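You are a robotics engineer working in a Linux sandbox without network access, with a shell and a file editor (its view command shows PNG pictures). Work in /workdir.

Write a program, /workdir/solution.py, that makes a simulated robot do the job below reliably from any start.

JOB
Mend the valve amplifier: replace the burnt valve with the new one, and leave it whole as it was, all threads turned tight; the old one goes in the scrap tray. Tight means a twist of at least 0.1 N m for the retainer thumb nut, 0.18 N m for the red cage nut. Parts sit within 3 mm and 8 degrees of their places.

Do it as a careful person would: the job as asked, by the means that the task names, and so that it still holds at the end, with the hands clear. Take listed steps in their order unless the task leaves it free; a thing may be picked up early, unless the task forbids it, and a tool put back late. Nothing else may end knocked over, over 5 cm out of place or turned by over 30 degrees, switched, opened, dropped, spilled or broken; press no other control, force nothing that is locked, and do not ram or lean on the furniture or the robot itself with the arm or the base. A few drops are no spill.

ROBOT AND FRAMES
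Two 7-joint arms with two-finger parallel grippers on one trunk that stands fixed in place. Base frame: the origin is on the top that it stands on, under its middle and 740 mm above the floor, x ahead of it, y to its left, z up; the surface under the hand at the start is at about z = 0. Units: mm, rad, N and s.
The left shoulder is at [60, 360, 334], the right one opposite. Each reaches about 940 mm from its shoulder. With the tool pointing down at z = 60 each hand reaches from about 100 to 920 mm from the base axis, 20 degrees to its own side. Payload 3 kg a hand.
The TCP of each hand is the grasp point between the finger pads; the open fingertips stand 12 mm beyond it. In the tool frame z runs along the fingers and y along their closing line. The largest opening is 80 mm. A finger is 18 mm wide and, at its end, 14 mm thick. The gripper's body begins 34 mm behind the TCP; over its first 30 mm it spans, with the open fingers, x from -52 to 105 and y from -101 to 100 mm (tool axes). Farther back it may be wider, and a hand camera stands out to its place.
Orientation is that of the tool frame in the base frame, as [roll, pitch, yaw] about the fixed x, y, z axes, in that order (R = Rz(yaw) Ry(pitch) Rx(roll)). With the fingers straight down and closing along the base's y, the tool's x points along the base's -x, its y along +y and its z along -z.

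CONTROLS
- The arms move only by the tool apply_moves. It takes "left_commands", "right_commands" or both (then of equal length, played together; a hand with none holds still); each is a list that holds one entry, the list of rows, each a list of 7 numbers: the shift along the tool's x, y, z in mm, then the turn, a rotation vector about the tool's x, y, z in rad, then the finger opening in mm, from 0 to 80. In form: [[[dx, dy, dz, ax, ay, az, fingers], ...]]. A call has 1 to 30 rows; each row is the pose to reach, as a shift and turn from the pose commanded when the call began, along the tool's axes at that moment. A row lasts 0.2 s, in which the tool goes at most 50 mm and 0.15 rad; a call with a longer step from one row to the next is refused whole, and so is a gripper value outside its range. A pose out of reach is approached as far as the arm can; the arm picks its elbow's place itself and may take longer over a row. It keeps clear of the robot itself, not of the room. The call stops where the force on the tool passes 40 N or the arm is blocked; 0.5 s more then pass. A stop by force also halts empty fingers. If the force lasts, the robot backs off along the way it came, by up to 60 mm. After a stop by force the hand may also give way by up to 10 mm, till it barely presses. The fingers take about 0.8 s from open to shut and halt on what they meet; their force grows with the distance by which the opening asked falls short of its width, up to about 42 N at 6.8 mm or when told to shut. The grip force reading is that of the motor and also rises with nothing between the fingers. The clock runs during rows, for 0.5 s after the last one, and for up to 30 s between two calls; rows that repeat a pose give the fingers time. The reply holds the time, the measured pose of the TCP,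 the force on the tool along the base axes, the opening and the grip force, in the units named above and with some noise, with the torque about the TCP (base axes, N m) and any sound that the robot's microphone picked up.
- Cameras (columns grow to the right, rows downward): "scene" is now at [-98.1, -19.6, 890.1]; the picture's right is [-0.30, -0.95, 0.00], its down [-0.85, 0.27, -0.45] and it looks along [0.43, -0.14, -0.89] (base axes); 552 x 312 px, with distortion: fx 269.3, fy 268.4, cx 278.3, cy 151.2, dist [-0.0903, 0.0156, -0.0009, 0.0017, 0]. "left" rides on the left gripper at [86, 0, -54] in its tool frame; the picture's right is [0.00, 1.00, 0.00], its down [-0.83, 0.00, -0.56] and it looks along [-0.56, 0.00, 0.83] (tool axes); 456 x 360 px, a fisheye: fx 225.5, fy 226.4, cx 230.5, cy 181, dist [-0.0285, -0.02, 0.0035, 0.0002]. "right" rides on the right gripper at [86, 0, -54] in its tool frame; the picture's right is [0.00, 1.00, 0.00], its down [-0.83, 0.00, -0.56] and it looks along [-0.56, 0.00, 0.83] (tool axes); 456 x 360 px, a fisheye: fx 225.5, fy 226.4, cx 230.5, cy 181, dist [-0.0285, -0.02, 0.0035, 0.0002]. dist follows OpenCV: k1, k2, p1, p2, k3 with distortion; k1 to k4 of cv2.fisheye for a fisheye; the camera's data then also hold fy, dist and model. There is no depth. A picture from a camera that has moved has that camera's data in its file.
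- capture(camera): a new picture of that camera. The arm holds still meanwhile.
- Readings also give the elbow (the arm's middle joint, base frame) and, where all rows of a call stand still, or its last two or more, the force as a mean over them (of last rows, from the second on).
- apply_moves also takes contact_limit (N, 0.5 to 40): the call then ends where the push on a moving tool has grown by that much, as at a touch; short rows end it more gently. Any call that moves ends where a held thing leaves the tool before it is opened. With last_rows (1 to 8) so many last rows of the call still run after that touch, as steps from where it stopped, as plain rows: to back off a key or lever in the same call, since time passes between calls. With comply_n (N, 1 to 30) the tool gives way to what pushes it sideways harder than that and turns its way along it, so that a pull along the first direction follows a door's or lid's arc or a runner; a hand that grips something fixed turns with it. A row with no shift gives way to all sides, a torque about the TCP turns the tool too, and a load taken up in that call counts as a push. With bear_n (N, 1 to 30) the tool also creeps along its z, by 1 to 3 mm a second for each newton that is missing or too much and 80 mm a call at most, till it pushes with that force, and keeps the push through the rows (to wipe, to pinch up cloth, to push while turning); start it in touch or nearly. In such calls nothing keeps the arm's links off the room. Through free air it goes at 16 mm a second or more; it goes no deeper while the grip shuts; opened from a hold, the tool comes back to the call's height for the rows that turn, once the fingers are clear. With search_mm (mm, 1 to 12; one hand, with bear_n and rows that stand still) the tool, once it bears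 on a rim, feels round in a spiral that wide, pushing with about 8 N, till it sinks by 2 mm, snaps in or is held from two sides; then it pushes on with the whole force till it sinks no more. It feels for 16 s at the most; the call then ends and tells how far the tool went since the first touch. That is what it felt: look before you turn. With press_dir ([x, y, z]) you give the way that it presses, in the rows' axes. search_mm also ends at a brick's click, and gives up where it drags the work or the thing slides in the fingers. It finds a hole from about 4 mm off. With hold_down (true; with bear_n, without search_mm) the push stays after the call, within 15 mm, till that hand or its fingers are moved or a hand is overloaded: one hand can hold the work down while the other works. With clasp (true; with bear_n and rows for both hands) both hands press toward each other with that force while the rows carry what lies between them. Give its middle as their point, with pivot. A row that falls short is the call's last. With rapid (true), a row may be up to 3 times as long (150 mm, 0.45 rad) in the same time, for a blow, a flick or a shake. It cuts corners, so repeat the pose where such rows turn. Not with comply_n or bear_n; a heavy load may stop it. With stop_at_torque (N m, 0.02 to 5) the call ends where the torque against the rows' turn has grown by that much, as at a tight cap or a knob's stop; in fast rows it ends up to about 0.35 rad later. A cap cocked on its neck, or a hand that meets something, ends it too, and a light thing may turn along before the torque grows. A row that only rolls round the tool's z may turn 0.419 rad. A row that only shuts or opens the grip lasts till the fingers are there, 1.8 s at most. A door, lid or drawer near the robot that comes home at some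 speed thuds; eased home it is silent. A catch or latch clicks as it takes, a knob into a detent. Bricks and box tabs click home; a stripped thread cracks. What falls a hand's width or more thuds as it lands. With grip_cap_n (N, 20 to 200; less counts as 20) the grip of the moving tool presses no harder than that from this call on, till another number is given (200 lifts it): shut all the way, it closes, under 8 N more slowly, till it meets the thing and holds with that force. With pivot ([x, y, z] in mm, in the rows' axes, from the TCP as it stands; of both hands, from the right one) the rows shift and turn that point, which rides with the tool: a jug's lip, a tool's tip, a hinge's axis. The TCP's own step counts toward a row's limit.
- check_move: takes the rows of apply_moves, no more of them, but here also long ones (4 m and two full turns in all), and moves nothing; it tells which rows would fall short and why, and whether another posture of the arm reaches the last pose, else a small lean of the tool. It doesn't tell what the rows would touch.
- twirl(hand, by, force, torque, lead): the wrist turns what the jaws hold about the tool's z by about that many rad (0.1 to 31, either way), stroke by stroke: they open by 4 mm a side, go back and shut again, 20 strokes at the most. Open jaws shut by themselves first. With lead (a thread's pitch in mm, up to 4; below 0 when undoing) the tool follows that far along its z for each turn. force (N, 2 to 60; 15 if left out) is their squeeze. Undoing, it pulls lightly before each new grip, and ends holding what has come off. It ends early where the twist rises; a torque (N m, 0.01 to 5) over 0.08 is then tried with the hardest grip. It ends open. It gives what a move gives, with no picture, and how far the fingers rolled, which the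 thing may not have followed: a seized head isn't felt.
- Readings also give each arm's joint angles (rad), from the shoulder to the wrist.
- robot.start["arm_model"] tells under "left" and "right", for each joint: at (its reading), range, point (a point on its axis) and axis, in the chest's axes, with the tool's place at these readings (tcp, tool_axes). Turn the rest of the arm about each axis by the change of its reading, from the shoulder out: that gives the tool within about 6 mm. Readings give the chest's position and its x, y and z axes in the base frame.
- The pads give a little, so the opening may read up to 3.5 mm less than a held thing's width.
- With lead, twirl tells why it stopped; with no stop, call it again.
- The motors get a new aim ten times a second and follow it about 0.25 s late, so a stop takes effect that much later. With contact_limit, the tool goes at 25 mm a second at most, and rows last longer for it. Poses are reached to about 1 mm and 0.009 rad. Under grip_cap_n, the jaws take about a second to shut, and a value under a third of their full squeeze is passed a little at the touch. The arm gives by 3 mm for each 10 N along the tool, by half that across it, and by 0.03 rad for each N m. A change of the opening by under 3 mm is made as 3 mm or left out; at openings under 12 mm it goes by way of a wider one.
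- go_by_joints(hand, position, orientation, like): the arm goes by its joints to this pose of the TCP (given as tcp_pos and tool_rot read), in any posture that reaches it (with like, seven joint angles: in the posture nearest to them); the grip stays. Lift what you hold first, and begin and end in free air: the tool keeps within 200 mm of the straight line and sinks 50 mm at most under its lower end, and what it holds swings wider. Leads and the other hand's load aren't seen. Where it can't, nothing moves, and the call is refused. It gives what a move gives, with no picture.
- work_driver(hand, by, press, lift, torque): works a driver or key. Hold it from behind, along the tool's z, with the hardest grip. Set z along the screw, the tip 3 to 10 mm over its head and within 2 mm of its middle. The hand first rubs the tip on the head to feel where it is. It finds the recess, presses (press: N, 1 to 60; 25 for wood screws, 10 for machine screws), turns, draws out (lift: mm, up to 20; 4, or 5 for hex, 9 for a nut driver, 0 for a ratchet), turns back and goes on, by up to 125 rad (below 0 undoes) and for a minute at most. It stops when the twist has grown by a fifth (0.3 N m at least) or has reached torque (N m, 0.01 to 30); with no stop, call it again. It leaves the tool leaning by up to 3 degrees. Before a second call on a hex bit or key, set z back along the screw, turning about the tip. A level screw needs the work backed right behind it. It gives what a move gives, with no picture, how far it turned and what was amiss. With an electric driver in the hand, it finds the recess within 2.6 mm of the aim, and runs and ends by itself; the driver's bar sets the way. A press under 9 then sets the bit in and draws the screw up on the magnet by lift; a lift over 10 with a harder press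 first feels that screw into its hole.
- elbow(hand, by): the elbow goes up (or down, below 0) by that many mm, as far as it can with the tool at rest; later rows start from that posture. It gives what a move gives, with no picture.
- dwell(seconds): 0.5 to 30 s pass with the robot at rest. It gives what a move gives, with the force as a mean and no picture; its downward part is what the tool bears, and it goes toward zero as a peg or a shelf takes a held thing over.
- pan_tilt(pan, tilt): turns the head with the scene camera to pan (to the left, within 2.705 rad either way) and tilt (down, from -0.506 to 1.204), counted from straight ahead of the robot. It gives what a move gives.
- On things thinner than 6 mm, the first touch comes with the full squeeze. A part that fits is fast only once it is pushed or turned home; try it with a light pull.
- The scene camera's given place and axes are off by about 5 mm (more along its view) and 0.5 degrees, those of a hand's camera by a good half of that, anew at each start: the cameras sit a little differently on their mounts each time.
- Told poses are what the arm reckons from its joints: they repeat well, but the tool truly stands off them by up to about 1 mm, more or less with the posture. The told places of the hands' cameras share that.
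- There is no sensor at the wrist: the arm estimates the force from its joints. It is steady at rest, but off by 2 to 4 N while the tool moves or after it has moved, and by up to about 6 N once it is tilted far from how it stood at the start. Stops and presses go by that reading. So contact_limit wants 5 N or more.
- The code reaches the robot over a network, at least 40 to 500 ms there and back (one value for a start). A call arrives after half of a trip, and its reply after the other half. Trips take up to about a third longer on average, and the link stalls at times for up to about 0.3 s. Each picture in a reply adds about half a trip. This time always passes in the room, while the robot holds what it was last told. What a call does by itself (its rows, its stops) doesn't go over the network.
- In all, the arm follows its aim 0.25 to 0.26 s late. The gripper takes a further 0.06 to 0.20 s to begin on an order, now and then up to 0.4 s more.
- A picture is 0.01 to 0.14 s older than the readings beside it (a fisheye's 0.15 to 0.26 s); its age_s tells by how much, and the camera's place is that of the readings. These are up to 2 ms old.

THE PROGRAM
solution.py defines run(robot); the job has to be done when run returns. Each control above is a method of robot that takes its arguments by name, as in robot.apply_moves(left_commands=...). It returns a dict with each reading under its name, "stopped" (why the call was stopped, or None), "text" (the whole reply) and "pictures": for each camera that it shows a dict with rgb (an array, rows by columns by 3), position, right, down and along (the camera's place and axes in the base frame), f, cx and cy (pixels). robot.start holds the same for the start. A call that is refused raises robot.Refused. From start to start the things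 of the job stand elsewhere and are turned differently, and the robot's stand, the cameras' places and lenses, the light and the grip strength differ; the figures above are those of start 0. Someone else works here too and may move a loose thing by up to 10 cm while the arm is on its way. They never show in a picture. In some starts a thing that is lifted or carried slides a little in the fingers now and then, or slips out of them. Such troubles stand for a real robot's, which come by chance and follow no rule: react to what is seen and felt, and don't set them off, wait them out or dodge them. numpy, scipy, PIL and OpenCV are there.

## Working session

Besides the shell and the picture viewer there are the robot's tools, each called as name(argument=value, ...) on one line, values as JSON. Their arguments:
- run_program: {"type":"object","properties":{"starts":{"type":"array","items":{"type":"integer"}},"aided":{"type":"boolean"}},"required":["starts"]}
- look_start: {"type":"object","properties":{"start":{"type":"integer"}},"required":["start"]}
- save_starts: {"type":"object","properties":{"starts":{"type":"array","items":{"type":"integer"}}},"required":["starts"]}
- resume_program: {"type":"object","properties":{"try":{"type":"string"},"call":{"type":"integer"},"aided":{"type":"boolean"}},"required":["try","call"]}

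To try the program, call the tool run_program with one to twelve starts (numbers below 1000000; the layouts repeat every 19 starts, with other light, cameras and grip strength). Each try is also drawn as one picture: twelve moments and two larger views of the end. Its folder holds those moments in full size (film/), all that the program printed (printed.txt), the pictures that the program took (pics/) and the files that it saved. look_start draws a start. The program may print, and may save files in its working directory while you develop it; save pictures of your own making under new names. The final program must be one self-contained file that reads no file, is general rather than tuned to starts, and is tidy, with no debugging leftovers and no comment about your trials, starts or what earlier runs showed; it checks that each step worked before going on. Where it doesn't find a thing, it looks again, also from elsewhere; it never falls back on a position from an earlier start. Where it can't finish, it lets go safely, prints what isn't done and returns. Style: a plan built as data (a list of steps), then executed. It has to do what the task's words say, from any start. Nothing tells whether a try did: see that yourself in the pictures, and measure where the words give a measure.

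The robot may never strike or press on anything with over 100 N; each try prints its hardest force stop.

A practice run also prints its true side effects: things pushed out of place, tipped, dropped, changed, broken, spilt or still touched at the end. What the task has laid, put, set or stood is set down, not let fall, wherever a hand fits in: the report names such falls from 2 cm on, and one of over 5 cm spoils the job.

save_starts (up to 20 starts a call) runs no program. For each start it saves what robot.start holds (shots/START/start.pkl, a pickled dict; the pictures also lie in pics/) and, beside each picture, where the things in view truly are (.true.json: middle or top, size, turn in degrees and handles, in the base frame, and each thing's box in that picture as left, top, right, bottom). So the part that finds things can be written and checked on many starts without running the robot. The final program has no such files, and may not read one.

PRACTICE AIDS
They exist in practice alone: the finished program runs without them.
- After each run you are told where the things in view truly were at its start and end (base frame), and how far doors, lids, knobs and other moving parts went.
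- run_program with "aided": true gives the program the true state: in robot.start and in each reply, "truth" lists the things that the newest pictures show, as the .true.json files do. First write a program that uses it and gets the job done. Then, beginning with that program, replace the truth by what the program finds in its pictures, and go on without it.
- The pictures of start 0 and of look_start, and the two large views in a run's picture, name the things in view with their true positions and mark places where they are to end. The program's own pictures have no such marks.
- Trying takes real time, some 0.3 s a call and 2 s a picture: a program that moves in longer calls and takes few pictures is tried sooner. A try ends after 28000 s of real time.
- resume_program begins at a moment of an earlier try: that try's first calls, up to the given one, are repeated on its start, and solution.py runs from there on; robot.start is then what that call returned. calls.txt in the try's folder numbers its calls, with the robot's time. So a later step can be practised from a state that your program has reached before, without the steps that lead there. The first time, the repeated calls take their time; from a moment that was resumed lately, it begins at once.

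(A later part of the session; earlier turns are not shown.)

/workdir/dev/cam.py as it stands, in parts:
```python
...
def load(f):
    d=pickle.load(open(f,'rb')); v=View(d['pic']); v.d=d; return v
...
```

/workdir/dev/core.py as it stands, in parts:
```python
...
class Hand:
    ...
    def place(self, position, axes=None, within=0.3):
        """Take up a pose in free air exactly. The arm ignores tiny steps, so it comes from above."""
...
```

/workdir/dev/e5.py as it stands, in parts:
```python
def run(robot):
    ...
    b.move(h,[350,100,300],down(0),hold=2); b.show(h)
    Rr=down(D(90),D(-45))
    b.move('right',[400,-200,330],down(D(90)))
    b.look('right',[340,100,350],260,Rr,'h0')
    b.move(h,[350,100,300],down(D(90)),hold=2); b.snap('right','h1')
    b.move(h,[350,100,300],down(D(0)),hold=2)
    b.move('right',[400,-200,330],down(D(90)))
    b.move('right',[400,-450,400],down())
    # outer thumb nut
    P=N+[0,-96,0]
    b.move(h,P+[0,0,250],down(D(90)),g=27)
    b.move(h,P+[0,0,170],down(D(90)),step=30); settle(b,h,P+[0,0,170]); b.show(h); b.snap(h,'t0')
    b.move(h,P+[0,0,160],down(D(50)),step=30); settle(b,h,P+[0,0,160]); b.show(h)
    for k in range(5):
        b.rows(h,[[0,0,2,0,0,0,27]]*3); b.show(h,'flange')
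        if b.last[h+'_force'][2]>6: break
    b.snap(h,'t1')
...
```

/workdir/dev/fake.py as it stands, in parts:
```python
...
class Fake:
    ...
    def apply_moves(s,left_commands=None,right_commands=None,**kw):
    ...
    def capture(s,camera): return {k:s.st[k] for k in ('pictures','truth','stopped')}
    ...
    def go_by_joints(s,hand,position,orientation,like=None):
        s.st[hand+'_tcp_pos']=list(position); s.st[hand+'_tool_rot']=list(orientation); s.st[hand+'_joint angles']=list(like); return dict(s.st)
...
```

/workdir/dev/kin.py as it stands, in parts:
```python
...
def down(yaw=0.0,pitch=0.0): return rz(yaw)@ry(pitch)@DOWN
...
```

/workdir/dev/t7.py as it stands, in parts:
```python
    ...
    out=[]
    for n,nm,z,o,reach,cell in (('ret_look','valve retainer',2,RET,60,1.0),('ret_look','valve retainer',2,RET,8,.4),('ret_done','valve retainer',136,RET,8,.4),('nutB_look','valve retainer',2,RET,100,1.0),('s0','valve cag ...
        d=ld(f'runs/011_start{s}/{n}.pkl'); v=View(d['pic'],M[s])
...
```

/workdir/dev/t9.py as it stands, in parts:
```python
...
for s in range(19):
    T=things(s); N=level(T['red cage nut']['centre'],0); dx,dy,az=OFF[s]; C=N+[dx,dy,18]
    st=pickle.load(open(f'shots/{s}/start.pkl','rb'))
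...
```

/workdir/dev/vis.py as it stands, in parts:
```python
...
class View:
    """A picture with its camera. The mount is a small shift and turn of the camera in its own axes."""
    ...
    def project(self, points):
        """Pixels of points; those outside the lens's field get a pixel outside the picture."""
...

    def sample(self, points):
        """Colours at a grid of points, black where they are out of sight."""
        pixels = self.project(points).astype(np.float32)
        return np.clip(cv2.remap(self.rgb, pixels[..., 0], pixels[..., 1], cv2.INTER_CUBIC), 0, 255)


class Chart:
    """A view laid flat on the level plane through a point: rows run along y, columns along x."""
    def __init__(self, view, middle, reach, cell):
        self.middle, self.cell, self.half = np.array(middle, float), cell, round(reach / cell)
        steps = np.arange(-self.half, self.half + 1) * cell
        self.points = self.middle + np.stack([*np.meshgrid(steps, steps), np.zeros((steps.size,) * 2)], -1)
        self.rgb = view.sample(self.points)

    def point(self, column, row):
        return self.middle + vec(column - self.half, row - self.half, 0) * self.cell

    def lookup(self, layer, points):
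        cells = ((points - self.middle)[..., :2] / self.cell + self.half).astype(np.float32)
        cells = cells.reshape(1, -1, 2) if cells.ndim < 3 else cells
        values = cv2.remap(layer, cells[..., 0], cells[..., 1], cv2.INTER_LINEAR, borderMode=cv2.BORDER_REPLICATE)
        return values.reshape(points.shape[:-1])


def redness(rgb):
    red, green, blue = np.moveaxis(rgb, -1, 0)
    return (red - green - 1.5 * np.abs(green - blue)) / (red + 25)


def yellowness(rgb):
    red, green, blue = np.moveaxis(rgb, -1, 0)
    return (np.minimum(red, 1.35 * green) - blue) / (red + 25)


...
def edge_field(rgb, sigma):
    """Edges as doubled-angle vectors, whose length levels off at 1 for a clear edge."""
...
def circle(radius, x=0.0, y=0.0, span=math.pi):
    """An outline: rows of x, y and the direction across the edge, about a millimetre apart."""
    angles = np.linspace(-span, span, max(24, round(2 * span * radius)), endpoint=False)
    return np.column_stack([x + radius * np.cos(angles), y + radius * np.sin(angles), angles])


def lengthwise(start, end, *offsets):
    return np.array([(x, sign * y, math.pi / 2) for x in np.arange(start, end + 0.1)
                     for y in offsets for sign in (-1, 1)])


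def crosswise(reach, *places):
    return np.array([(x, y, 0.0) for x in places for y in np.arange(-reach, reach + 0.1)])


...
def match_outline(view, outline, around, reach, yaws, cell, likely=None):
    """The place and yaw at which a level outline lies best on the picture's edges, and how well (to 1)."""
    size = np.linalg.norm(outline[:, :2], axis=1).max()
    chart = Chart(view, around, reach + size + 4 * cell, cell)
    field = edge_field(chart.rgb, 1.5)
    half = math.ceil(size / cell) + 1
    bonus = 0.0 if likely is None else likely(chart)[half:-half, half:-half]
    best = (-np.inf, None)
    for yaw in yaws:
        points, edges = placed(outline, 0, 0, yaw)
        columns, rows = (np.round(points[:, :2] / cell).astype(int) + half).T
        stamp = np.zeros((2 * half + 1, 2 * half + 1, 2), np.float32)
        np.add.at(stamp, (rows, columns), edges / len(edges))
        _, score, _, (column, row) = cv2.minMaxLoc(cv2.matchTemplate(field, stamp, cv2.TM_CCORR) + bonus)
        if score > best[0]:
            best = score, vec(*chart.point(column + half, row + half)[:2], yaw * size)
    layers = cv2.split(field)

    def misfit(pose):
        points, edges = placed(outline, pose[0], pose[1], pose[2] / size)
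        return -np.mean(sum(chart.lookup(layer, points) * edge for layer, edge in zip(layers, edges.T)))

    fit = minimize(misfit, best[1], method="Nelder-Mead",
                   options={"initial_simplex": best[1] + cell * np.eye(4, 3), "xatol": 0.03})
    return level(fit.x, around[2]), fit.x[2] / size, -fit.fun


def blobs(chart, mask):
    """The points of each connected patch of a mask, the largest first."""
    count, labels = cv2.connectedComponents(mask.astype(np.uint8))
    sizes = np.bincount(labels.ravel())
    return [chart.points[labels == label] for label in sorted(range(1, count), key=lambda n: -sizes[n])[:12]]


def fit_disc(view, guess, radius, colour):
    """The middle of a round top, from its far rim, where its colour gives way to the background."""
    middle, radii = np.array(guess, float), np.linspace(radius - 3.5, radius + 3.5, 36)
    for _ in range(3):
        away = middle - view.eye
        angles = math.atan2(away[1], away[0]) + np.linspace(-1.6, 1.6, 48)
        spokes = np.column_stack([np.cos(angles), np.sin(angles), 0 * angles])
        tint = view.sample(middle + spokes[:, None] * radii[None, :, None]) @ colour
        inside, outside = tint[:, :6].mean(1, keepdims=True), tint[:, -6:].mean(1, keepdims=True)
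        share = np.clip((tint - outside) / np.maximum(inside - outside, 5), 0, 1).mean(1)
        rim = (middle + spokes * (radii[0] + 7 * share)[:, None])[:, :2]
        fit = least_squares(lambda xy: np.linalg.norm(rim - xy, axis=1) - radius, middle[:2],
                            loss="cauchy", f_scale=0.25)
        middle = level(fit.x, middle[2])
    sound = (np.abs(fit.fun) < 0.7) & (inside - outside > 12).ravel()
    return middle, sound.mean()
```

View /workdir/dev/m1.png

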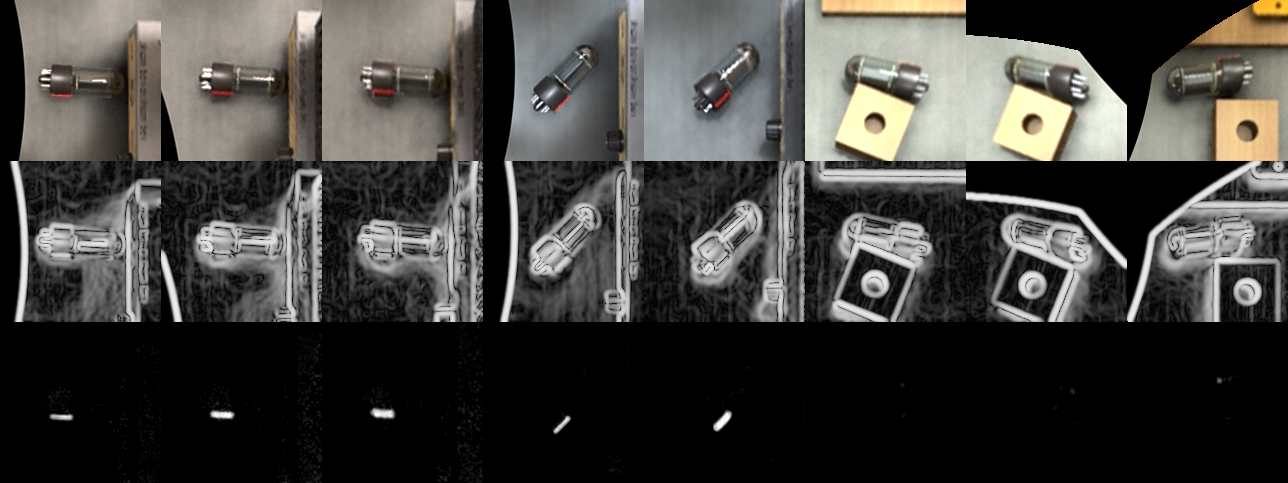

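```bash
cd /workdir; mkdir -p dev/old src; cp dev/core.py dev/vis.py dev/room.py dev/old/; cat > src/a_core.py <<'E'
"""Replace the burnt valve of the amplifier with the new one and put everything else back.

The left hand does the work, guided by its own camera. The right hand holds the new valve
while the left one changes its grip. Lengths are in mm, angles in rad, in the base frame.
"""
import itertools
import math
from dataclasses import dataclass

import cv2
import numpy as np
from scipy.optimize import least_squares, minimize
from scipy.spatial.transform import Rotation

rad = math.radians
TURN = 2 * math.pi
UP = np.array([0.0, 0.0, 1.0])
TOOL_DOWN = np.diag([-1.0, 1.0, -1.0])
SHOULDERS = {"left": np.array([60.0, 360.0]), "right": np.array([60.0, -360.0])}
CAMERA = np.array([86.0, 0.0, -54.0])       # a hand's camera in its tool frame
TIP = 12.0                                  # the fingertips stand this far beyond the TCP
HARDEST = 200                               # the grip cap that leaves the full squeeze


class Trouble(Exception):
    """A step did not work out."""


class Slipped(Trouble):
    """What a hand held has left its fingers."""


# ---------------------------------------------------------------- geometry

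def vec(*values):
    return np.array(values, float)


def heading(angle):
    return vec(math.cos(angle), math.sin(angle), 0.0)


def angle_of(direction):
    return math.atan2(direction[1], direction[0])


def wrap(angle, near=0.0):
    return near + (angle - near + math.pi) % TURN - math.pi


def turn(rotation_vector):
    return Rotation.from_rotvec(rotation_vector).as_matrix()


def rotvec(matrix):
    return Rotation.from_matrix(matrix).as_rotvec()


def roll_pitch_yaw(axes):
    yaw = angle_of(axes[:, 0])
    rest = turn(-UP * yaw) @ axes
    return [math.atan2(-rest[1, 2], rest[1, 1]), math.atan2(-rest[2, 0], rest[0, 0]), yaw]


def level(point, z):
    return vec(point[0], point[1], z)


def apart(points, point):
    """Distance as seen from above."""
    return np.linalg.norm(points[..., :2] - point[:2], axis=-1)


def off_line(points, start, end):
    """Distance, as seen from above, from the stretch between two points."""
    way, offsets = (end - start)[:2], points[..., :2] - start[:2]
    share = np.clip(offsets @ way / (way @ way + 1e-9), 0, 1)
    return np.linalg.norm(offsets - share[..., None] * way, axis=-1)


def pointing_down(yaw, tilt=0.0):
    """Tool axes. At yaw 0 the fingers close along y, the camera toward the robot; tilt lifts the camera."""
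    return turn(UP * yaw) @ TOOL_DOWN @ turn(vec(0, tilt, 0))


def swing_and_yaw(axes):
    """Split tool axes into a yaw about the vertical and the swing away from it that follows."""
    across = np.cross(-UP, axes[:, 2])
    size = np.linalg.norm(across)
    swing = across * math.atan2(size, -axes[2, 2]) / (size + 1e-12)
    return swing, angle_of(-turn(swing).T @ axes[:, 0])


def leg(start, start_axes, end, end_axes, step):
    """Poses along a straight line, close enough together to be rows."""
    spin = rotvec(start_axes.T @ end_axes)
    count = max(1, math.ceil(np.linalg.norm(end - start) / step), math.ceil(np.linalg.norm(spin) / 0.145))
    return [(start + share * (end - start), start_axes @ turn(share * spin))
            for share in np.arange(1, count + 1) / count]


# ---------------------------------------------------------------- hands

class Hand:
    """One arm. It keeps the commanded pose (the aim), as all rows count from there."""

    WRIST = (rad(-186), rad(94))        # the left tool's yaw, counted from the arm's bearing

    def __init__(self, robot, side):
        self.robot, self.side = robot, side
        self.sign = 1 if side == "left" else -1
        self.reply = robot.start
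        self.opening = 80.0
        self.carried_width = None
        self.resync()

    def read(self, name):
        return np.array(self.reply[f"{self.side}_{name}"], float)

    @property
    def pos(self):
        return self.read("tcp_pos")

    @property
    def axes(self):
        return Rotation.from_euler("xyz", self.read("tool_rot")).as_matrix()

    @property
    def yaw(self):
        """The commanded yaw, unwrapped as the wrist stands."""
        near = self.bearing(self.aim) + self.sign * self.read("joint angles")[6]
        return wrap(swing_and_yaw(self.aim_axes)[1], near)

    def resync(self):
        self.aim, self.aim_axes = self.pos, self.axes

    def bearing(self, point):
        return angle_of(point[:2] - SHOULDERS[self.side])

    def yaw_range(self, point):
        return sorted(self.bearing(point) + self.sign * end for end in self.WRIST)

    def can_turn_to(self, yaw, point):
        low, high = self.yaw_range(point)
        return low <= wrap(yaw, (low + high) / 2) <= high

    def play(self, rows, **options):
        """Run rows. Returns whether a touch that was asked for ended them."""
        rows = [[float(value) for value in row] for row in rows]
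        self.reply = self.robot.apply_moves(**{self.side + "_commands": [rows]}, **options)
        stopped = self.reply["stopped"]
        self.opening = rows[-1][6]
        self.aim = self.aim + self.aim_axes @ rows[-1][:3]
        self.aim_axes = self.aim_axes @ turn(rows[-1][3:6])
        if stopped or "bear_n" in options:
            self.resync()
        if self.carried_width and ("held thing" in (stopped or "") or not self.holds(self.carried_width)):
            self.carried_width = None
            raise Slipped(f"the {self.side} hand lost what it held")
        if stopped and not options.keys() & {"contact_limit", "bear_n"}:
            raise Trouble(stopped)
        return bool(stopped)

    def row_to(self, position, axes):
        return [*(self.aim_axes.T @ (position - self.aim)), *rotvec(self.aim_axes.T @ axes), self.opening]

    def follow(self, poses, **options):
        """Pass through (position, axes) poses, one to a row."""
        while poses:
            rows = [self.row_to(*pose) for pose in poses[:30]]
            rows = list(itertools.takewhile(lambda row: np.linalg.norm(row[3:6]) < 2.6, rows))
            poses = poses[len(rows):]
            if self.play(rows, **options):
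                return True
        return False

    def go(self, position, axes=None, step=30.0, **options):
        axes = self.aim_axes if axes is None else axes
        return self.follow(leg(self.aim, self.aim_axes, position, axes, step), **options)

    def feel(self, position, step=2.5, limit=8):
        """Creep toward a place. Returns whether the hand met something on the way."""
        return self.go(position, step=step, contact_limit=limit)

    def back_off(self, distance, step=25.0):
        self.go(self.aim - distance * self.aim_axes[:, 2], step=step)

    def route(self, position, axes, height):
        """Poses that lead up to a height, across (turning the way that the wrist allows) and down."""
        height = max(height, self.aim[2], position[2])
        start, end = level(self.aim, height), level(position, height)
        swing, yaw = swing_and_yaw(self.aim_axes)[0], self.yaw
        end_swing, end_yaw = swing_and_yaw(axes)
        end_yaw = wrap(end_yaw, np.mean(self.yaw_range(position)))
        angle = abs(end_yaw - yaw) + np.linalg.norm(end_swing - swing)
        count = max(1, math.ceil(apart(end, start) / 40), math.ceil(angle / 0.145))
        across = [(start + share * (end - start),
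                   turn(swing + share * (end_swing - swing)) @ pointing_down(yaw + share * (end_yaw - yaw)))
                  for share in np.clip(np.arange(count + 2) / count, 0, 1)]
        return (leg(self.aim, self.aim_axes, start, self.aim_axes, 35) + across
                + leg(end, axes, position, axes, 35))

    def reaches(self, poses):
        rows = [[float(value) for value in self.row_to(*pose)] for pose in poses[::-3][::-1][-30:]]
        return "fall short" not in self.robot.check_move(**{self.side + "_commands": [rows]})["text"]

    def travel(self, position, axes, height):
        self.follow(self.route(position, axes, height))
        if np.linalg.norm(self.pos - self.aim) > 4:
            self.resync()

    def swing_to(self, position, axes, joints):
        self.reply = self.robot.go_by_joints(hand=self.side, position=position.tolist(),
                                             orientation=roll_pitch_yaw(axes), like=joints)
        self.resync()
        if np.linalg.norm(self.pos - position) > 10:
            raise Trouble(f"the {self.side} arm did not reach its posture")

    def settle(self, position, axes):
        """Take up a pose in free air exactly. The arm ignores tiny steps, so it comes from behind."""
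        behind = position - 4 * axes[:, 2]
        for _ in range(3):
            self.follow(leg(self.aim, self.aim_axes, behind, axes, 25) + [(behind, axes)] + [(position, axes)] * 2)
            miss = self.pos - position
            if np.linalg.norm(miss) < 0.5:
                return
            self.aim = self.aim + 0.8 * miss
        if np.linalg.norm(miss) > 3:
            raise Trouble(f"the {self.side} hand cannot take up its pose")

    def holds(self, width):
        return abs(self.read("grip_width") - width) < 4.5

    def fingers(self, opening, **options):
        self.carried_width = None
        self.play([[0, 0, 0, 0, 0, 0, opening]], **options)

    def grip(self, width, squeeze):
        """Shut the fingers. Returns whether they hold something that wide."""
        self.fingers(0, grip_cap_n=squeeze)
        self.carried_width = width if self.holds(width) else None
        return self.carried_width is not None

    def roll_rows(self, yaw, opening, lift=0.0):
        angle = yaw - self.yaw
        return [[0, 0, -lift, 0, 0, -part, opening]
                for part in np.linspace(0, angle, 1 + max(1, math.ceil(abs(angle) / 0.41)))[1:]]

    def roll_to(self, yaw):
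        self.play(self.roll_rows(yaw, self.opening))

    def stroke(self, start, end, opening, height, squeeze):
        """Open, take up the height, wind back to one yaw, shut and turn to the other."""
        self.carried_width, lift = None, height - self.aim[2]
        self.play([[0, 0, 0, 0, 0, 0, opening], [0, 0, -lift, 0, 0, 0, opening]]
                  + self.roll_rows(start, opening, lift))
        self.play([[0] * 7] + self.roll_rows(end, 0), grip_cap_n=squeeze)

    def let_go_twist(self, opening):
        """Open the fingers. Returns the twist that they bore, free of the reading's offset."""
        held = self.read("wrist_torque")[2]
        self.fingers(opening)
        return held - self.read("wrist_torque")[2]

    def picture(self):
        return self.robot.capture(camera=self.side)["pictures"][self.side]
E
cat > src/c_room.py <<'E'


# ---------------------------------------------------------------- room for the hand

def solid(x_range, y_range, top):
    """Points on the sides and the top of a block that stands on the table."""
    xs, ys = (np.linspace(*span, 2 + int((span[1] - span[0]) / 8)) for span in (x_range, y_range))
    points = np.stack(np.meshgrid(xs, ys, np.linspace(2, top, 2 + int(top / 12))), -1).reshape(-1, 3)
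    return points[np.isin(points[:, 0], x_range) | np.isin(points[:, 1], y_range) | (points[:, 2] == top)]


def columns(points, top, lean=np.zeros(3)):
    """Points on upright or leaning lines that rise from the table at the given places."""
    heights = np.linspace(2, top, 2 + int(top / 15))
    return (points * vec(1, 1, 0) + heights[:, None, None] * (UP + lean)).reshape(-1, 3)


def hand_blocks(opening):
    """The hand in its own axes: x from, x to, |y| from, |y| to, and how far along z each part reaches."""
    half = opening / 2
    return np.array([(-10.5, 10.5, half, half + 14, TIP), (-10.5, 10.5, half, half + 20, -8),
                     (-12, 12, half, half + 26, -15), (-21, 21, 0, 102, -34), (-52, 0, 0, 22, -38),
                     (72, 115, 0, 16, -45), (0, 72, 0, 16, -58), (-50, 50, 0, 50, -105),
                     (-30, 30, 0, 92, -108), (-70, 70, 0, 70, -200)])


def clearance(position, axes, opening, obstacles):
    """The least gap between the obstacles' points and the hand on its way in along the fingers."""
    x, y, z = ((obstacles - position) @ axes).T
    y, blocks = np.abs(y), hand_blocks(opening)[:, :, None]
    gaps = np.stack([np.maximum(blocks[:, 0] - x, x - blocks[:, 1]),
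                     np.maximum(blocks[:, 2] - y, y - blocks[:, 3]), z - blocks[:, 4]])
    return np.linalg.norm(np.maximum(gaps, 0), axis=0).min(initial=50.0)


def lowest_point(position, axes, opening):
    corners = [(x, y, z) for *xs, _, reach, z in hand_blocks(opening) for x in xs for y in (-reach, reach)]
    return (position + np.array(corners) @ axes.T)[:, 2].min()
E
cp dev/vis.py src/b_vis.py; python3 - <<'E'
s=open('/workdir/src/b_vis.py').read()
s=s.replace("columns, rows = (np.round","xs, ys = (np.round").replace("np.add.at(stamp, (rows, columns)","np.add.at(stamp, (ys, xs)")
s=s.replace("math.atan2(away[1], away[0])","angle_of(away)").replace("        away = middle - view.eye\n        angles = angle_of(away)","        angles = angle_of(middle - view.eye)")
s=s.replace('''        self.rgb = view.sample(self.points)
''','''        self.rgb = view.sample(self.points)
        self.seen = view.sees(self.points)

    def blur(self, layer, sigma):
        """A mean over the surroundings that leaves out what is out of sight."""
        weight = self.seen.astype(np.float32)
        return blur(layer * weight, sigma / self.cell) / np.maximum(blur(weight, sigma / self.cell), 0.05)
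''')
s=s.replace('''    def sample(self, points):''','''    def sees(self, points):
        """Whether points lie within the picture and are not hidden by the hand's own body."""
        pixels = self.project(points)
        inside = ((pixels > 1) & (pixels < vec(*self.rgb.shape[1::-1]) - 2)).all(-1)
        return inside & (pixels[..., 1] > (40 if self.picture["model"] == "fisheye" else 0))

    def sample(self, points):''')
open('/workdir/src/b_vis.py','w').write(s)
E
sed -n 1,5p src/b_vis.py; python3 - <<'E'
import pickle,cv2,numpy as np
d=pickle.load(open('/workdir/runs/011_start4/in0.pkl','rb')); im=d['pic']['rgb'][:,:,::-1].copy()
for y in range(0,360,20): cv2.putText(im,str(y),(2,y+4),0,0.35,(0,255,255),1); cv2.line(im,(25,y),(456,y),(0,120,120),1)
for x in range(0,456,40): cv2.putText(im,str(x),(x,356),0,0.35,(0,255,255),1)
cv2.imwrite('/workdir/dev/m1.png',cv2.resize(im,None,fx=1.5,fy=1.5))
E
```

```text
# ---------------------------------------------------------------- pictures

class View:
```

View /workdir/dev/m1.png

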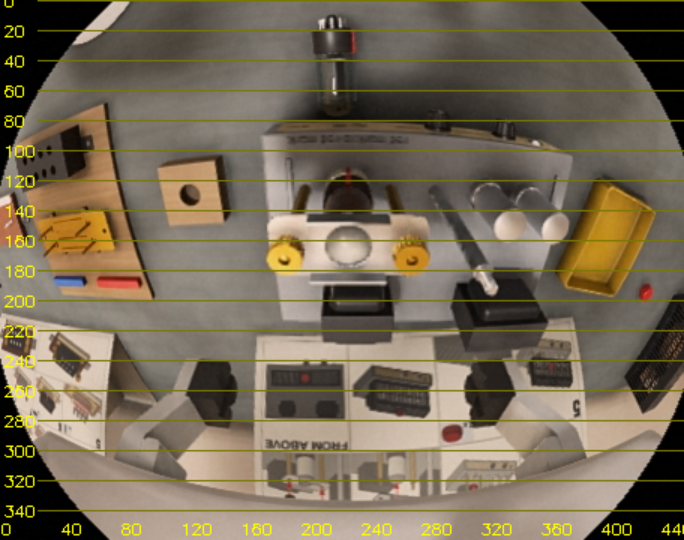

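```bash
cd /workdir; python3 - <<'E'
s=open('/workdir/src/b_vis.py').read()
s=s.replace('''        """Whether points lie within the picture and are not hidden by the hand's own body."""
        pixels = self.project(points)
        inside = ((pixels > 1) & (pixels < vec(*self.rgb.shape[1::-1]) - 2)).all(-1)
        return inside & (pixels[..., 1] > (40 if self.picture["model"] == "fisheye" else 0))
''','''        """Whether points lie within the picture; of a hand's camera, in the part clear of the fingers."""
        height, width = self.rgb.shape[:2]
        pixels = self.project(points)
        bottom = 0.65 * height if self.picture["model"] == "fisheye" else height
        return ((pixels > 2) & (pixels < vec(width, bottom) - 2)).all(-1)
''')
s=s.replace('''def blobs(chart, mask):''','''def peaks(chart, response, spacing, count):
    """The points of a chart's highest peaks, the highest first."""
    size = 2 * round(spacing / chart.cell) + 1
    tops = response == cv2.dilate(response, np.ones((size, size), np.uint8))
    return chart.points[tops][np.argsort(-response[tops])[:count]]


def blobs(chart, mask):''')
open('/workdir/src/b_vis.py','w').write(s)
E
cat > src/d_things.py <<'E'


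# ---------------------------------------------------------------- the things of the job

# The amplifier's frame: under the post, x toward its back, y to its left.
CHASSIS = np.vstack([solid(*block) for block in (
    ((-43, 130), (-126, 121), 52), ((-57, -43), (-6, 16), 44), ((-57, -43), (49, 71), 44),      # box, knobs
    ((-4, 4), (-4, 4), 174), ((-4, 4), (-38, -30), 152), ((-4, 4), (-100, -92), 152),           # post, studs
    ((-12, 12), (28, 90), 110), ((66, 124), (-88, -27), 104), ((66, 126), (27, 103), 112))])    # cans, coils
CLOSED_CAGE = solid((-28, 28), (-113, 113), 162)
SOCKET, SOCKET_TOP, SOCKET_GRIP = -65.0, 54.0, 122.0
SOCKET_OUTLINE = np.vstack([circle(17.5), circle(4.2)])

# A valve, along its axis from the tips of its pins.
VALVE_MIDDLE, BASE_GRIP, TOP_GRIP = 42.5, 22.0, 69.0
GLASS, BASE, RIB = 28.0, 31.5, 17.0
VALVE_OUTLINE = np.vstack([lengthwise(-29, -8, 16, 16), lengthwise(-4, 28, 14.5), lengthwise(-41, -33, 2, 5, 8),
                           crosswise(14, -30, -4, 28), circle(14.5, 28, span=1.5)])


@dataclass(eq=False)
class Part:
    """A piece that comes off the amplifier and goes back. Heights are those of the TCP that holds it."""

    name: str
    seat: float             # its place, to the left of the post
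    seated: float           # the height there
    standing: float         # the height when it stands on the table
    top: float              # its top, counted from the TCP
    size: tuple             # its length and the width that the fingers take
    gap: float              # the opening that passes it
    squeeze: float
    parking: tuple          # a handy place on the table, in the amplifier's frame, and the hand's yaw there

    def __post_init__(self):
        self.spot = None    # its own free place on the table
        self.lying = None   # (position, the yaw of a hand that takes it) while it is off the amplifier

    @property
    def height(self):
        return self.standing + self.top

    def body(self, position, yaw):
        length, width = vec(*self.size) / 2
        return solid((-length, length), (-width, width), self.height) @ turn(UP * yaw).T + level(position, 0)


@dataclass(eq=False)
class Cover(Part):
    outline: np.ndarray
    least_score: float

    def sightings(self, view, around, reach, yaw, doubt):
        yaws = yaw + np.linspace(-doubt, doubt, 1 + 2 * math.ceil(doubt / rad(2)))
        position, yaw, score = match_outline(view, self.outline, around, reach, yaws, 0.6 if reach < 40 else 1.2)
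        return [(position, yaw)] if score > self.least_score else []

    def hand_yaws(self, yaw):
        return [yaw, yaw + math.pi]


@dataclass(eq=False)
class Nut(Part):
    radius: float
    tint: object            # a function that tells how much a colour is like the nut's
    colour: np.ndarray
    pitch: float
    tight: float            # the twist that is asked for
    sweep: tuple = None     # the hand's yaws that keep the fingers off the post

    def __post_init__(self):
        super().__post_init__()
        self.undone = 0.0   # how far it has been turned out

    def sightings(self, view, around, reach, yaw=0.0, doubt=None):
        chart = Chart(view, around, reach + 2 * self.radius, 0.6 if reach < 40 else 1.2)
        tint = self.tint(chart.rgb)
        core = blur(tint, 0.5 * self.radius / chart.cell)
        found = []
        for guess in peaks(chart, core - blur(tint, 1.5 * self.radius / chart.cell), self.radius, 5):
            if apart(guess, around) < reach + self.radius and chart.lookup(core, guess[None])[0] > 0.27:
                away = heading(angle_of(guess - view.eye)) * min(3, 8 * apart(guess, view.eye) / view.eye[2])
                middle, sound = fit_disc(view, guess + away, self.radius, self.colour)
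                if sound > 0.6:
                    found.append((middle, yaw))
        return sorted(found, key=lambda sighting: apart(sighting[0], around))

    def hand_yaws(self, yaw):
        return [yaw + rad(angle) for angle in (0, 30, -30, 60, -60, 90, -90, 180)]


@dataclass(eq=False)
class Valve:
    name: str
    lying: tuple = None     # (its middle, the heading from pins to top) while it is loose


def make_parts():
    thumb_nut = dict(seated=153.5, standing=18.0, top=-4.5, size=(18, 17), gap=28, squeeze=HARDEST, radius=9.1,
                     tint=brassiness, colour=vec(0.5, 0.5, -1), pitch=0.8, tight=0.1)
    parts = [
        Cover("cage", 0, 145.0, 93.0, 16.0, (224, 54), 72, 25, (270, 555, 0), least_score=0.35,
              outline=np.vstack([lengthwise(-110, 110, 27), *[crosswise(25, -112, 112)] * 3, *[circle(3.3)] * 2])),
        Cover("retainer", SOCKET, 147.0, 13.0, -10.0, (82, 36), 48, 30, (330, 410, rad(-90)), least_score=0.46,
              outline=np.vstack([lengthwise(-33, 33, 18), crosswise(10, -41, 41),
                                 circle(11.6), circle(3, -31), circle(3, 31)])),
        Nut("red cage nut", 0, 175.5, 14.8, 2.5, (28, 26.5), 38, 30, (140, 410, rad(-90)), radius=13.45,
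            tint=redness, colour=vec(1, -0.5, -0.5), pitch=1.0, tight=0.18),
        Nut("outer thumb nut", -96, parking=(200, 410, rad(-90)), **thumb_nut),
        Nut("inner thumb nut", -34, parking=(260, 410, rad(-90)), sweep=(rad(-146), rad(-34)), **thumb_nut)]
    return {part.name: part for part in parts}


def brassiness(rgb):
    return yellowness(rgb) - 0.3


def red_spots(view):
    """Places in a wide picture that look like the red nut on top of the dark cage."""
    chart = Chart(view, vec(420, 0, 175), 480, 3.0)
    red, grey = redness(chart.rgb), np.log(chart.rgb.mean(-1) + 20)
    spots = blur(red, 2.5) - blur(np.maximum(red, 0), 8) - 0.15 * (chart.blur(grey, 30) - chart.blur(grey, 150))
    return peaks(chart, np.where(chart.seen & (blur(red, 2) > 0.05), spots, -1).astype(np.float32), 40, 3)


def calibrate(pictures, nut, guess):
    """How the camera truly sits on the hand, and where the nut is, from several views of the nut."""
    mount, top = np.zeros(6), guess
    for _ in range(2):
        sighted = []
        for picture in pictures:
            view = View(picture, mount)
            for middle, _ in nut.sightings(view, top, 20)[:1]:
                mm_per_pixel = np.linalg.norm(middle - view.eye) / picture["f"]
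                sighted.append((picture, view.project(middle), mm_per_pixel))
        if len(sighted) < len(pictures) - 2:
            raise Trouble("the red nut is not seen well enough")

        def misfit(x):
            misses = [(View(picture, x[:6]).project(level(x[6:], top[2])) - pixel) * scale
                      for picture, pixel, scale in sighted]
            return np.concatenate([x[:3] / 2.5, x[3:6] / 0.006, np.ravel(misses) / 0.15])

        fit = least_squares(misfit, [*mount, *top[:2]], x_scale=[1, 1, 1, 0.003, 0.003, 0.003, 1, 1],
                            loss="soft_l1", f_scale=2.5)
        mount, top = fit.x[:6], level(fit.x[6:], top[2])
    if np.median(np.abs(fit.fun[6:])) > 3:
        raise Trouble("the views of the red nut disagree")
    return mount, top


def find_tray(view, around, reach):
    """The middle of the yellow tray and the points of its rim."""
    chart = Chart(view, level(around, 30), reach + 90, 2.0)
    for points in blobs(chart, chart.seen & (yellowness(blur(chart.rgb, 1)) > 0.55)):
        middle, sides, _ = box = cv2.minAreaRect(points[:, :2].astype(np.float32))
        if 100 < min(sides) < 135 and 120 < max(sides) < 155 and len(points) * 4 > 0.6 * np.prod(sides):
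            corners = cv2.boxPoints(box)
            rim = np.linspace(corners, np.roll(corners, 1, 0), 18).reshape(-1, 2)
            return level(middle, 4), columns(np.column_stack([rim, np.zeros(len(rim))]), 31)
    return None


def find_valve(view, around, reach, shunned):
    """A valve that lies on the table, away from the shunned points: its middle, heading and score."""
    cell = 0.7 if reach < 40 else 1.4

    def likely(chart):
        grey = np.log(chart.rgb.mean(-1) + 20)
        dark = np.clip(chart.blur(grey, 45) - chart.blur(grey, 12), -0.3, 0.3)
        taken = np.zeros(grey.shape, np.uint8)
        for x, y in np.round((shunned - chart.middle)[:, :2] / cell + chart.half).astype(int):
            cv2.circle(taken, (int(x), int(y)), round(10 / cell), 1, -1)
        return (0.3 * dark - taken - (blur(chart.seen.astype(np.float32), 15 / cell) < 0.9)).astype(np.float32)

    return match_outline(view, VALVE_OUTLINE, level(around, 15), reach, np.arange(0, TURN, rad(6)), cell, likely)


def find_mark(view, foot, reach):
    """The heading of the red rib on an upright valve's base, if it faces the camera within that angle."""
    sideways = np.linspace(-0.98, 0.98, 60)
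    facing = angle_of(view.eye - foot)
    ring = RIB * np.array([heading(facing + angle) for angle in np.arcsin(sideways)])
    red = np.median(redness(view.sample(foot + ring + UP * np.arange(17, 31)[:, None, None])), axis=0)
    weight = np.maximum(red - 0.6 * red.max(), 1e-9)
    angle = math.asin(weight @ sideways / weight.sum())
    return facing + angle if red.max() > 0.12 and abs(angle) < reach else None


def against_mat(chart):
    """How much brighter and how much warmer than the mat each cell of a chart is."""
    logs = np.log(blur(chart.rgb, 0.7) + 15)
    bright, warm = logs.mean(-1), logs[..., 0] - logs[..., 2]
    mat = chart.seen & (warm < np.percentile(warm[chart.seen], 45))
    return bright - np.median(bright[mat]), warm - np.median(warm[mat])


def wooden_things(view, around):
    """Points on the sides of the blocks and boards that lie round a place."""
    chart = Chart(view, level(around, 20), 150, 1.5)
    _, warm = against_mat(chart)
    wood = cv2.morphologyEx((chart.seen & (warm > 0.2)).astype(np.uint8), cv2.MORPH_OPEN, np.ones((7, 7), np.uint8))
    rim = (wood > cv2.erode(wood, np.ones((3, 3), np.uint8))) & (np.indices(wood.shape).sum(0) % 2 == 0)
    inner = (wood > 0) & (np.indices(wood.shape) % 6 == 0).all(0)
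    return columns(chart.points[rim | inner], 21)


def pale_things(view, around):
    """Places on the table where something pale stands, such as a leaflet."""
    chart = Chart(view, level(around, 0), 330, 3.0)
    bright, warm = against_mat(chart)
    pale = (chart.seen & (bright + 2 * np.minimum(warm, 0.08) > 0.42) & (warm < 0.3)).astype(np.uint8)
    pale = cv2.morphologyEx(pale, cv2.MORPH_OPEN, np.ones((3, 3), np.uint8))
    return chart.points[(pale > 0) & (np.indices(pale.shape) % 4 == 0).all(0)]


def free_room(view, around):
    """A chart of the table, and on it the distance to the nearest sharp edge or to what is out of sight."""
    chart = Chart(view, level(around, 0), 260, 2.5)
    plain = chart.seen & (np.linalg.norm(edge_field(chart.rgb, 1.5), axis=-1) < 0.5)
    return chart, cv2.distanceTransform(plain.astype(np.uint8), cv2.DIST_L2, 3) * chart.cell
E
cat > src/e_bench.py <<'E'


# ---------------------------------------------------------------- looking and getting about

class Bench:
    """What is known of the bench, and the ways to look at it and to move over it."""

    RIGHT_REST = (vec(300, -600, 400), pointing_down(0), [-0.22, -0.79, -0.44, 2.53, -0.31, 1.36, -0.48])
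    ELSEWHERE = [vec(0, 0, 0), vec(0, 130, 0), vec(0, -130, 0), vec(-110, 0, 0), vec(110, 0, 0)]

    def __init__(self, robot):
        self.robot = robot
        self.left, self.right = Hand(robot, "left"), Hand(robot, "right")
        self.parts = make_parts()
        self.mount = np.zeros(6)
        self.post, self.yaw = None, 0.0
        self.tray, self.tray_rim = None, np.zeros((0, 3))
        self.leaflets = np.zeros((0, 3))

    def at(self, back, left, z=0.0):
        return self.post + turn(UP * self.yaw) @ vec(back, left, z)

    def amplifier(self):
        body = CHASSIS if self.parts["cage"].lying else np.vstack([CHASSIS, CLOSED_CAGE])
        return body @ turn(UP * self.yaw).T + self.post

    def obstacles(self, but=None):
        known = [self.leaflets, self.tray_rim] + ([] if self.post is None else [self.amplifier()])
        return np.vstack(known + [part.body(*part.lying) for part in self.parts.values()
                                  if part.lying and part is not but])

    def safe_height(self, position, hanging):
        """How high the TCP has to go on its way to a place, with something that hangs that far below it."""
        points = self.obstacles()
        return points[off_line(points, self.left.aim, position) < 140, 2].max(initial=40.0) + hanging + 20

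    def move(self, position, axes, hanging=TIP):
        self.left.travel(position, axes, self.safe_height(position, hanging))

    def can_move(self, position, axes, hanging=TIP):
        return self.left.reaches(self.left.route(position, axes, self.safe_height(position, hanging)))

    def view(self):
        return View(self.left.picture(), self.mount)

    def overlook(self, point, height, yaw=None, hanging=TIP):
        """A view from straight above a point, the hand turned and raised as the room and its reach ask."""
        if yaw is None:
            far = apart(point, SHOULDERS["left"]) > 560
            yaw = self.left.bearing(point) - (rad(170) if far else 0)
        obstacles = self.obstacles()
        poses = []
        for lift, swing in itertools.product((0, 60, 130, 220), (0, -45, 45, -90, 90, 180)):
            axes = pointing_down(yaw + rad(swing), rad(15))
            position = level(point, height + lift) - axes @ CAMERA
            if (self.left.can_turn_to(yaw + rad(swing), position)
                    and clearance(position + (hanging - TIP) * axes[:, 2], axes, 40, obstacles) > 18):
                poses.append((position, axes))
        self.move(*next((pose for pose in poses[:8] if self.can_move(*pose, hanging)), poses[-1]), hanging)
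        return self.view()

    def search(self, name, around, height, finder):
        """What the finder makes of the first view, from above a place or from beside it, that shows the thing."""
        for offset in self.ELSEWHERE:
            found = finder(self.overlook(around + offset, height), around + offset / 2)
            if found:
                return found
        raise Trouble(f"the {name} is not found")

    def note_leaflets(self, view, around):
        """Whatever is pale behind the amplifier counts as a tall card that leans back."""
        feet = pale_things(view, around)
        behind = (feet - self.post) @ heading(self.yaw)
        feet = feet[(behind > 148) & (behind < 270)]
        self.leaflets = np.vstack([self.leaflets, columns(feet, 265, 0.33 * heading(self.yaw))])

    def likely_amplifiers(self):
        yield from red_spots(View(self.robot.start["pictures"]["scene"]))
        self.left.travel(vec(330, 560, 420), pointing_down(0), 420)
        for pan in (0.0, 0.5, -0.5):
            self.robot.pan_tilt(pan=pan, tilt=1.05)
            yield from red_spots(View(self.robot.capture(camera="scene")["pictures"]["scene"]))

    def sight_closed_amplifier(self, view, around, reach):
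        """The red nut's top and the amplifier's yaw, if the view shows the nut on the cage."""
        nut, cage = self.parts["red cage nut"], self.parts["cage"]
        for top, _ in nut.sightings(view, level(around, nut.seated + nut.top), reach):
            for _, yaw in cage.sightings(view, level(top, cage.seated + cage.top), 6, rad(-90), rad(80)):
                return top, yaw + rad(90)
        return None

    def find_amplifier(self):
        self.right.travel(*self.RIGHT_REST[:2], 400)
        for guess in self.likely_amplifiers():
            first = self.overlook(guess, 410, 0.0)
            found = self.sight_closed_amplifier(first, guess, 60)
            if found:
                break
        else:
            raise Trouble("the amplifier is not found")
        top, self.yaw = found
        self.post = level(top, 0)
        low, high = self.left.yaw_range(top)
        pictures = [first.picture]
        for share, height, overhead in ((0.95, 300, True), (0.75, 215, False), (0.55, 300, True),
                                        (0.35, 400, True), (0.2, 215, False), (0.1, 300, True)):
            axes = pointing_down(low + share * (high - low), rad(15) * overhead)
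            self.left.travel(level(top, height) - axes @ CAMERA * overhead, axes, 215)
            pictures.append(self.left.picture())
        self.mount, top = calibrate(pictures, self.parts["red cage nut"], top)
        self.post = level(top, 0)
        found = self.sight_closed_amplifier(View(first.picture, self.mount), top, 10)
        if not found:
            raise Trouble("the cage is not seen well enough")
        self.yaw = found[1]

    def look_round(self):
        """Find the leaflet, the scrap tray and a free place on the table for each part."""
        side = self.at(140, 370)
        view = self.overlook(side, 460, self.yaw)
        self.note_leaflets(view, side)
        chart, room = free_room(view, self.at(240, 480))
        taken = np.zeros((0, 3))
        for part in self.parts.values():
            yaw, choices = self.yaw + part.parking[2], []
            for shift in itertools.product(range(-75, 76, 15), repeat=2):
                spot = self.at(*np.add(part.parking[:2], shift))
                spine = spot + np.linspace(-0.5, 0.5, 9)[:, None] * (part.size[0] - part.size[1]) * heading(yaw)
                gap = min(chart.lookup(room, spine).min(), apart(taken[:, None], spine.T).min(initial=99) - 15)
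                cramped = max(0, 330 - apart(spot, SHOULDERS["left"]))
                choices.append((min(gap, 45) - 0.1 * np.hypot(*shift) - cramped, spot, spine))
            _, spot, spine = max(choices, key=lambda choice: choice[0])
            part.spot, taken = (spot, yaw), np.vstack([taken, spine])
        self.tray = self.at(30, 260)
        self.locate_tray()

    def locate_tray(self, hanging=TIP):
        found = find_tray(self.overlook(self.tray, 330, hanging=hanging), self.tray, 100)
        self.tray, self.tray_rim = found or self.search(
            "scrap tray", self.tray, 480, lambda view, around: find_tray(view, around, 300))

    def centre_on(self, nut):
        """Look at a nut on its thread and set the amplifier's place by it. Returns the nut's top."""
        top = self.at(0, nut.seat, nut.seated + nut.top + nut.pitch * nut.undone / TURN)
        view = self.overlook(top, top[2] + 140, self.yaw - rad(45))
        found = nut.sightings(view, top, 15) or self.search(
            nut.name, top, 400, lambda view, around: nut.sightings(view, around, 130))
        self.post = self.post + level(found[0][0] - top, 0)
        return found[0][0]

    def square_up(self):
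        """Set the amplifier's place and yaw by the two thumb nuts."""
        outer, inner = self.parts["outer thumb nut"], self.parts["inner thumb nut"]
        middle = self.at(0, SOCKET, outer.seated + outer.top)

        def both(view, around):
            tops = [top for top, _ in outer.sightings(view, around, 110)]
            pairs = [pair for pair in itertools.permutations(tops, 2)
                     if abs((pair[1] - pair[0]) @ heading(self.yaw + rad(90)) - (inner.seat - outer.seat)) < 4]
            return pairs and [outer.sightings(view, top, 8)[0][0] for top in pairs[0]]

        first, second = (both(self.overlook(middle, 295, self.yaw), middle)
                         or self.search("pair of thumb nuts", middle, 330, both))
        self.yaw = angle_of(second - first) - rad(90)
        self.post = level(first + second, 0) / 2 - SOCKET * heading(self.yaw + rad(90))

    def sight(self, part, view, around, reach, doubt):
        """A loose part's place in a view, leaving out its twin."""
        twins = [other.lying[0] for other in self.parts.values() if other is not part and other.lying]
        found = part.sightings(view, level(around, part.height), reach, part.lying[1], doubt)
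        return [sighting for sighting in found if all(apart(sighting[0], twin) > 10 for twin in twins)]

    def locate(self, part):
        """Find a loose part again: from close above where it was, and if it is not there, from farther off."""
        for _ in range(3):
            position, yaw = part.lying
            view = self.overlook(position, part.height + 110 + 0.6 * part.size[0], yaw)
            found = self.sight(part, view, position, 15, rad(8))
            if found:
                part.lying = found[0]
                return
            part.lying = self.search(part.name, position, part.height + 300,
                                     lambda view, around: self.sight(part, view, around, 140, rad(90)))[0]
        raise Trouble(f"the {part.name} is not seen well enough")
E
python3 - <<'E'
import re
s=open('/workdir/src/e_bench.py').read()
s=s.replace("gap = min(chart.lookup(room, spine).min(), apart(taken[:, None], spine.T).min(initial=99) - 15)","gap = min(chart.lookup(room, spine).min(), off_line(taken, spine[0], spine[-1]).min(initial=99) - 15)")
open('/workdir/src/e_bench.py','w').write(s)
E
```

```text
(no output)
```

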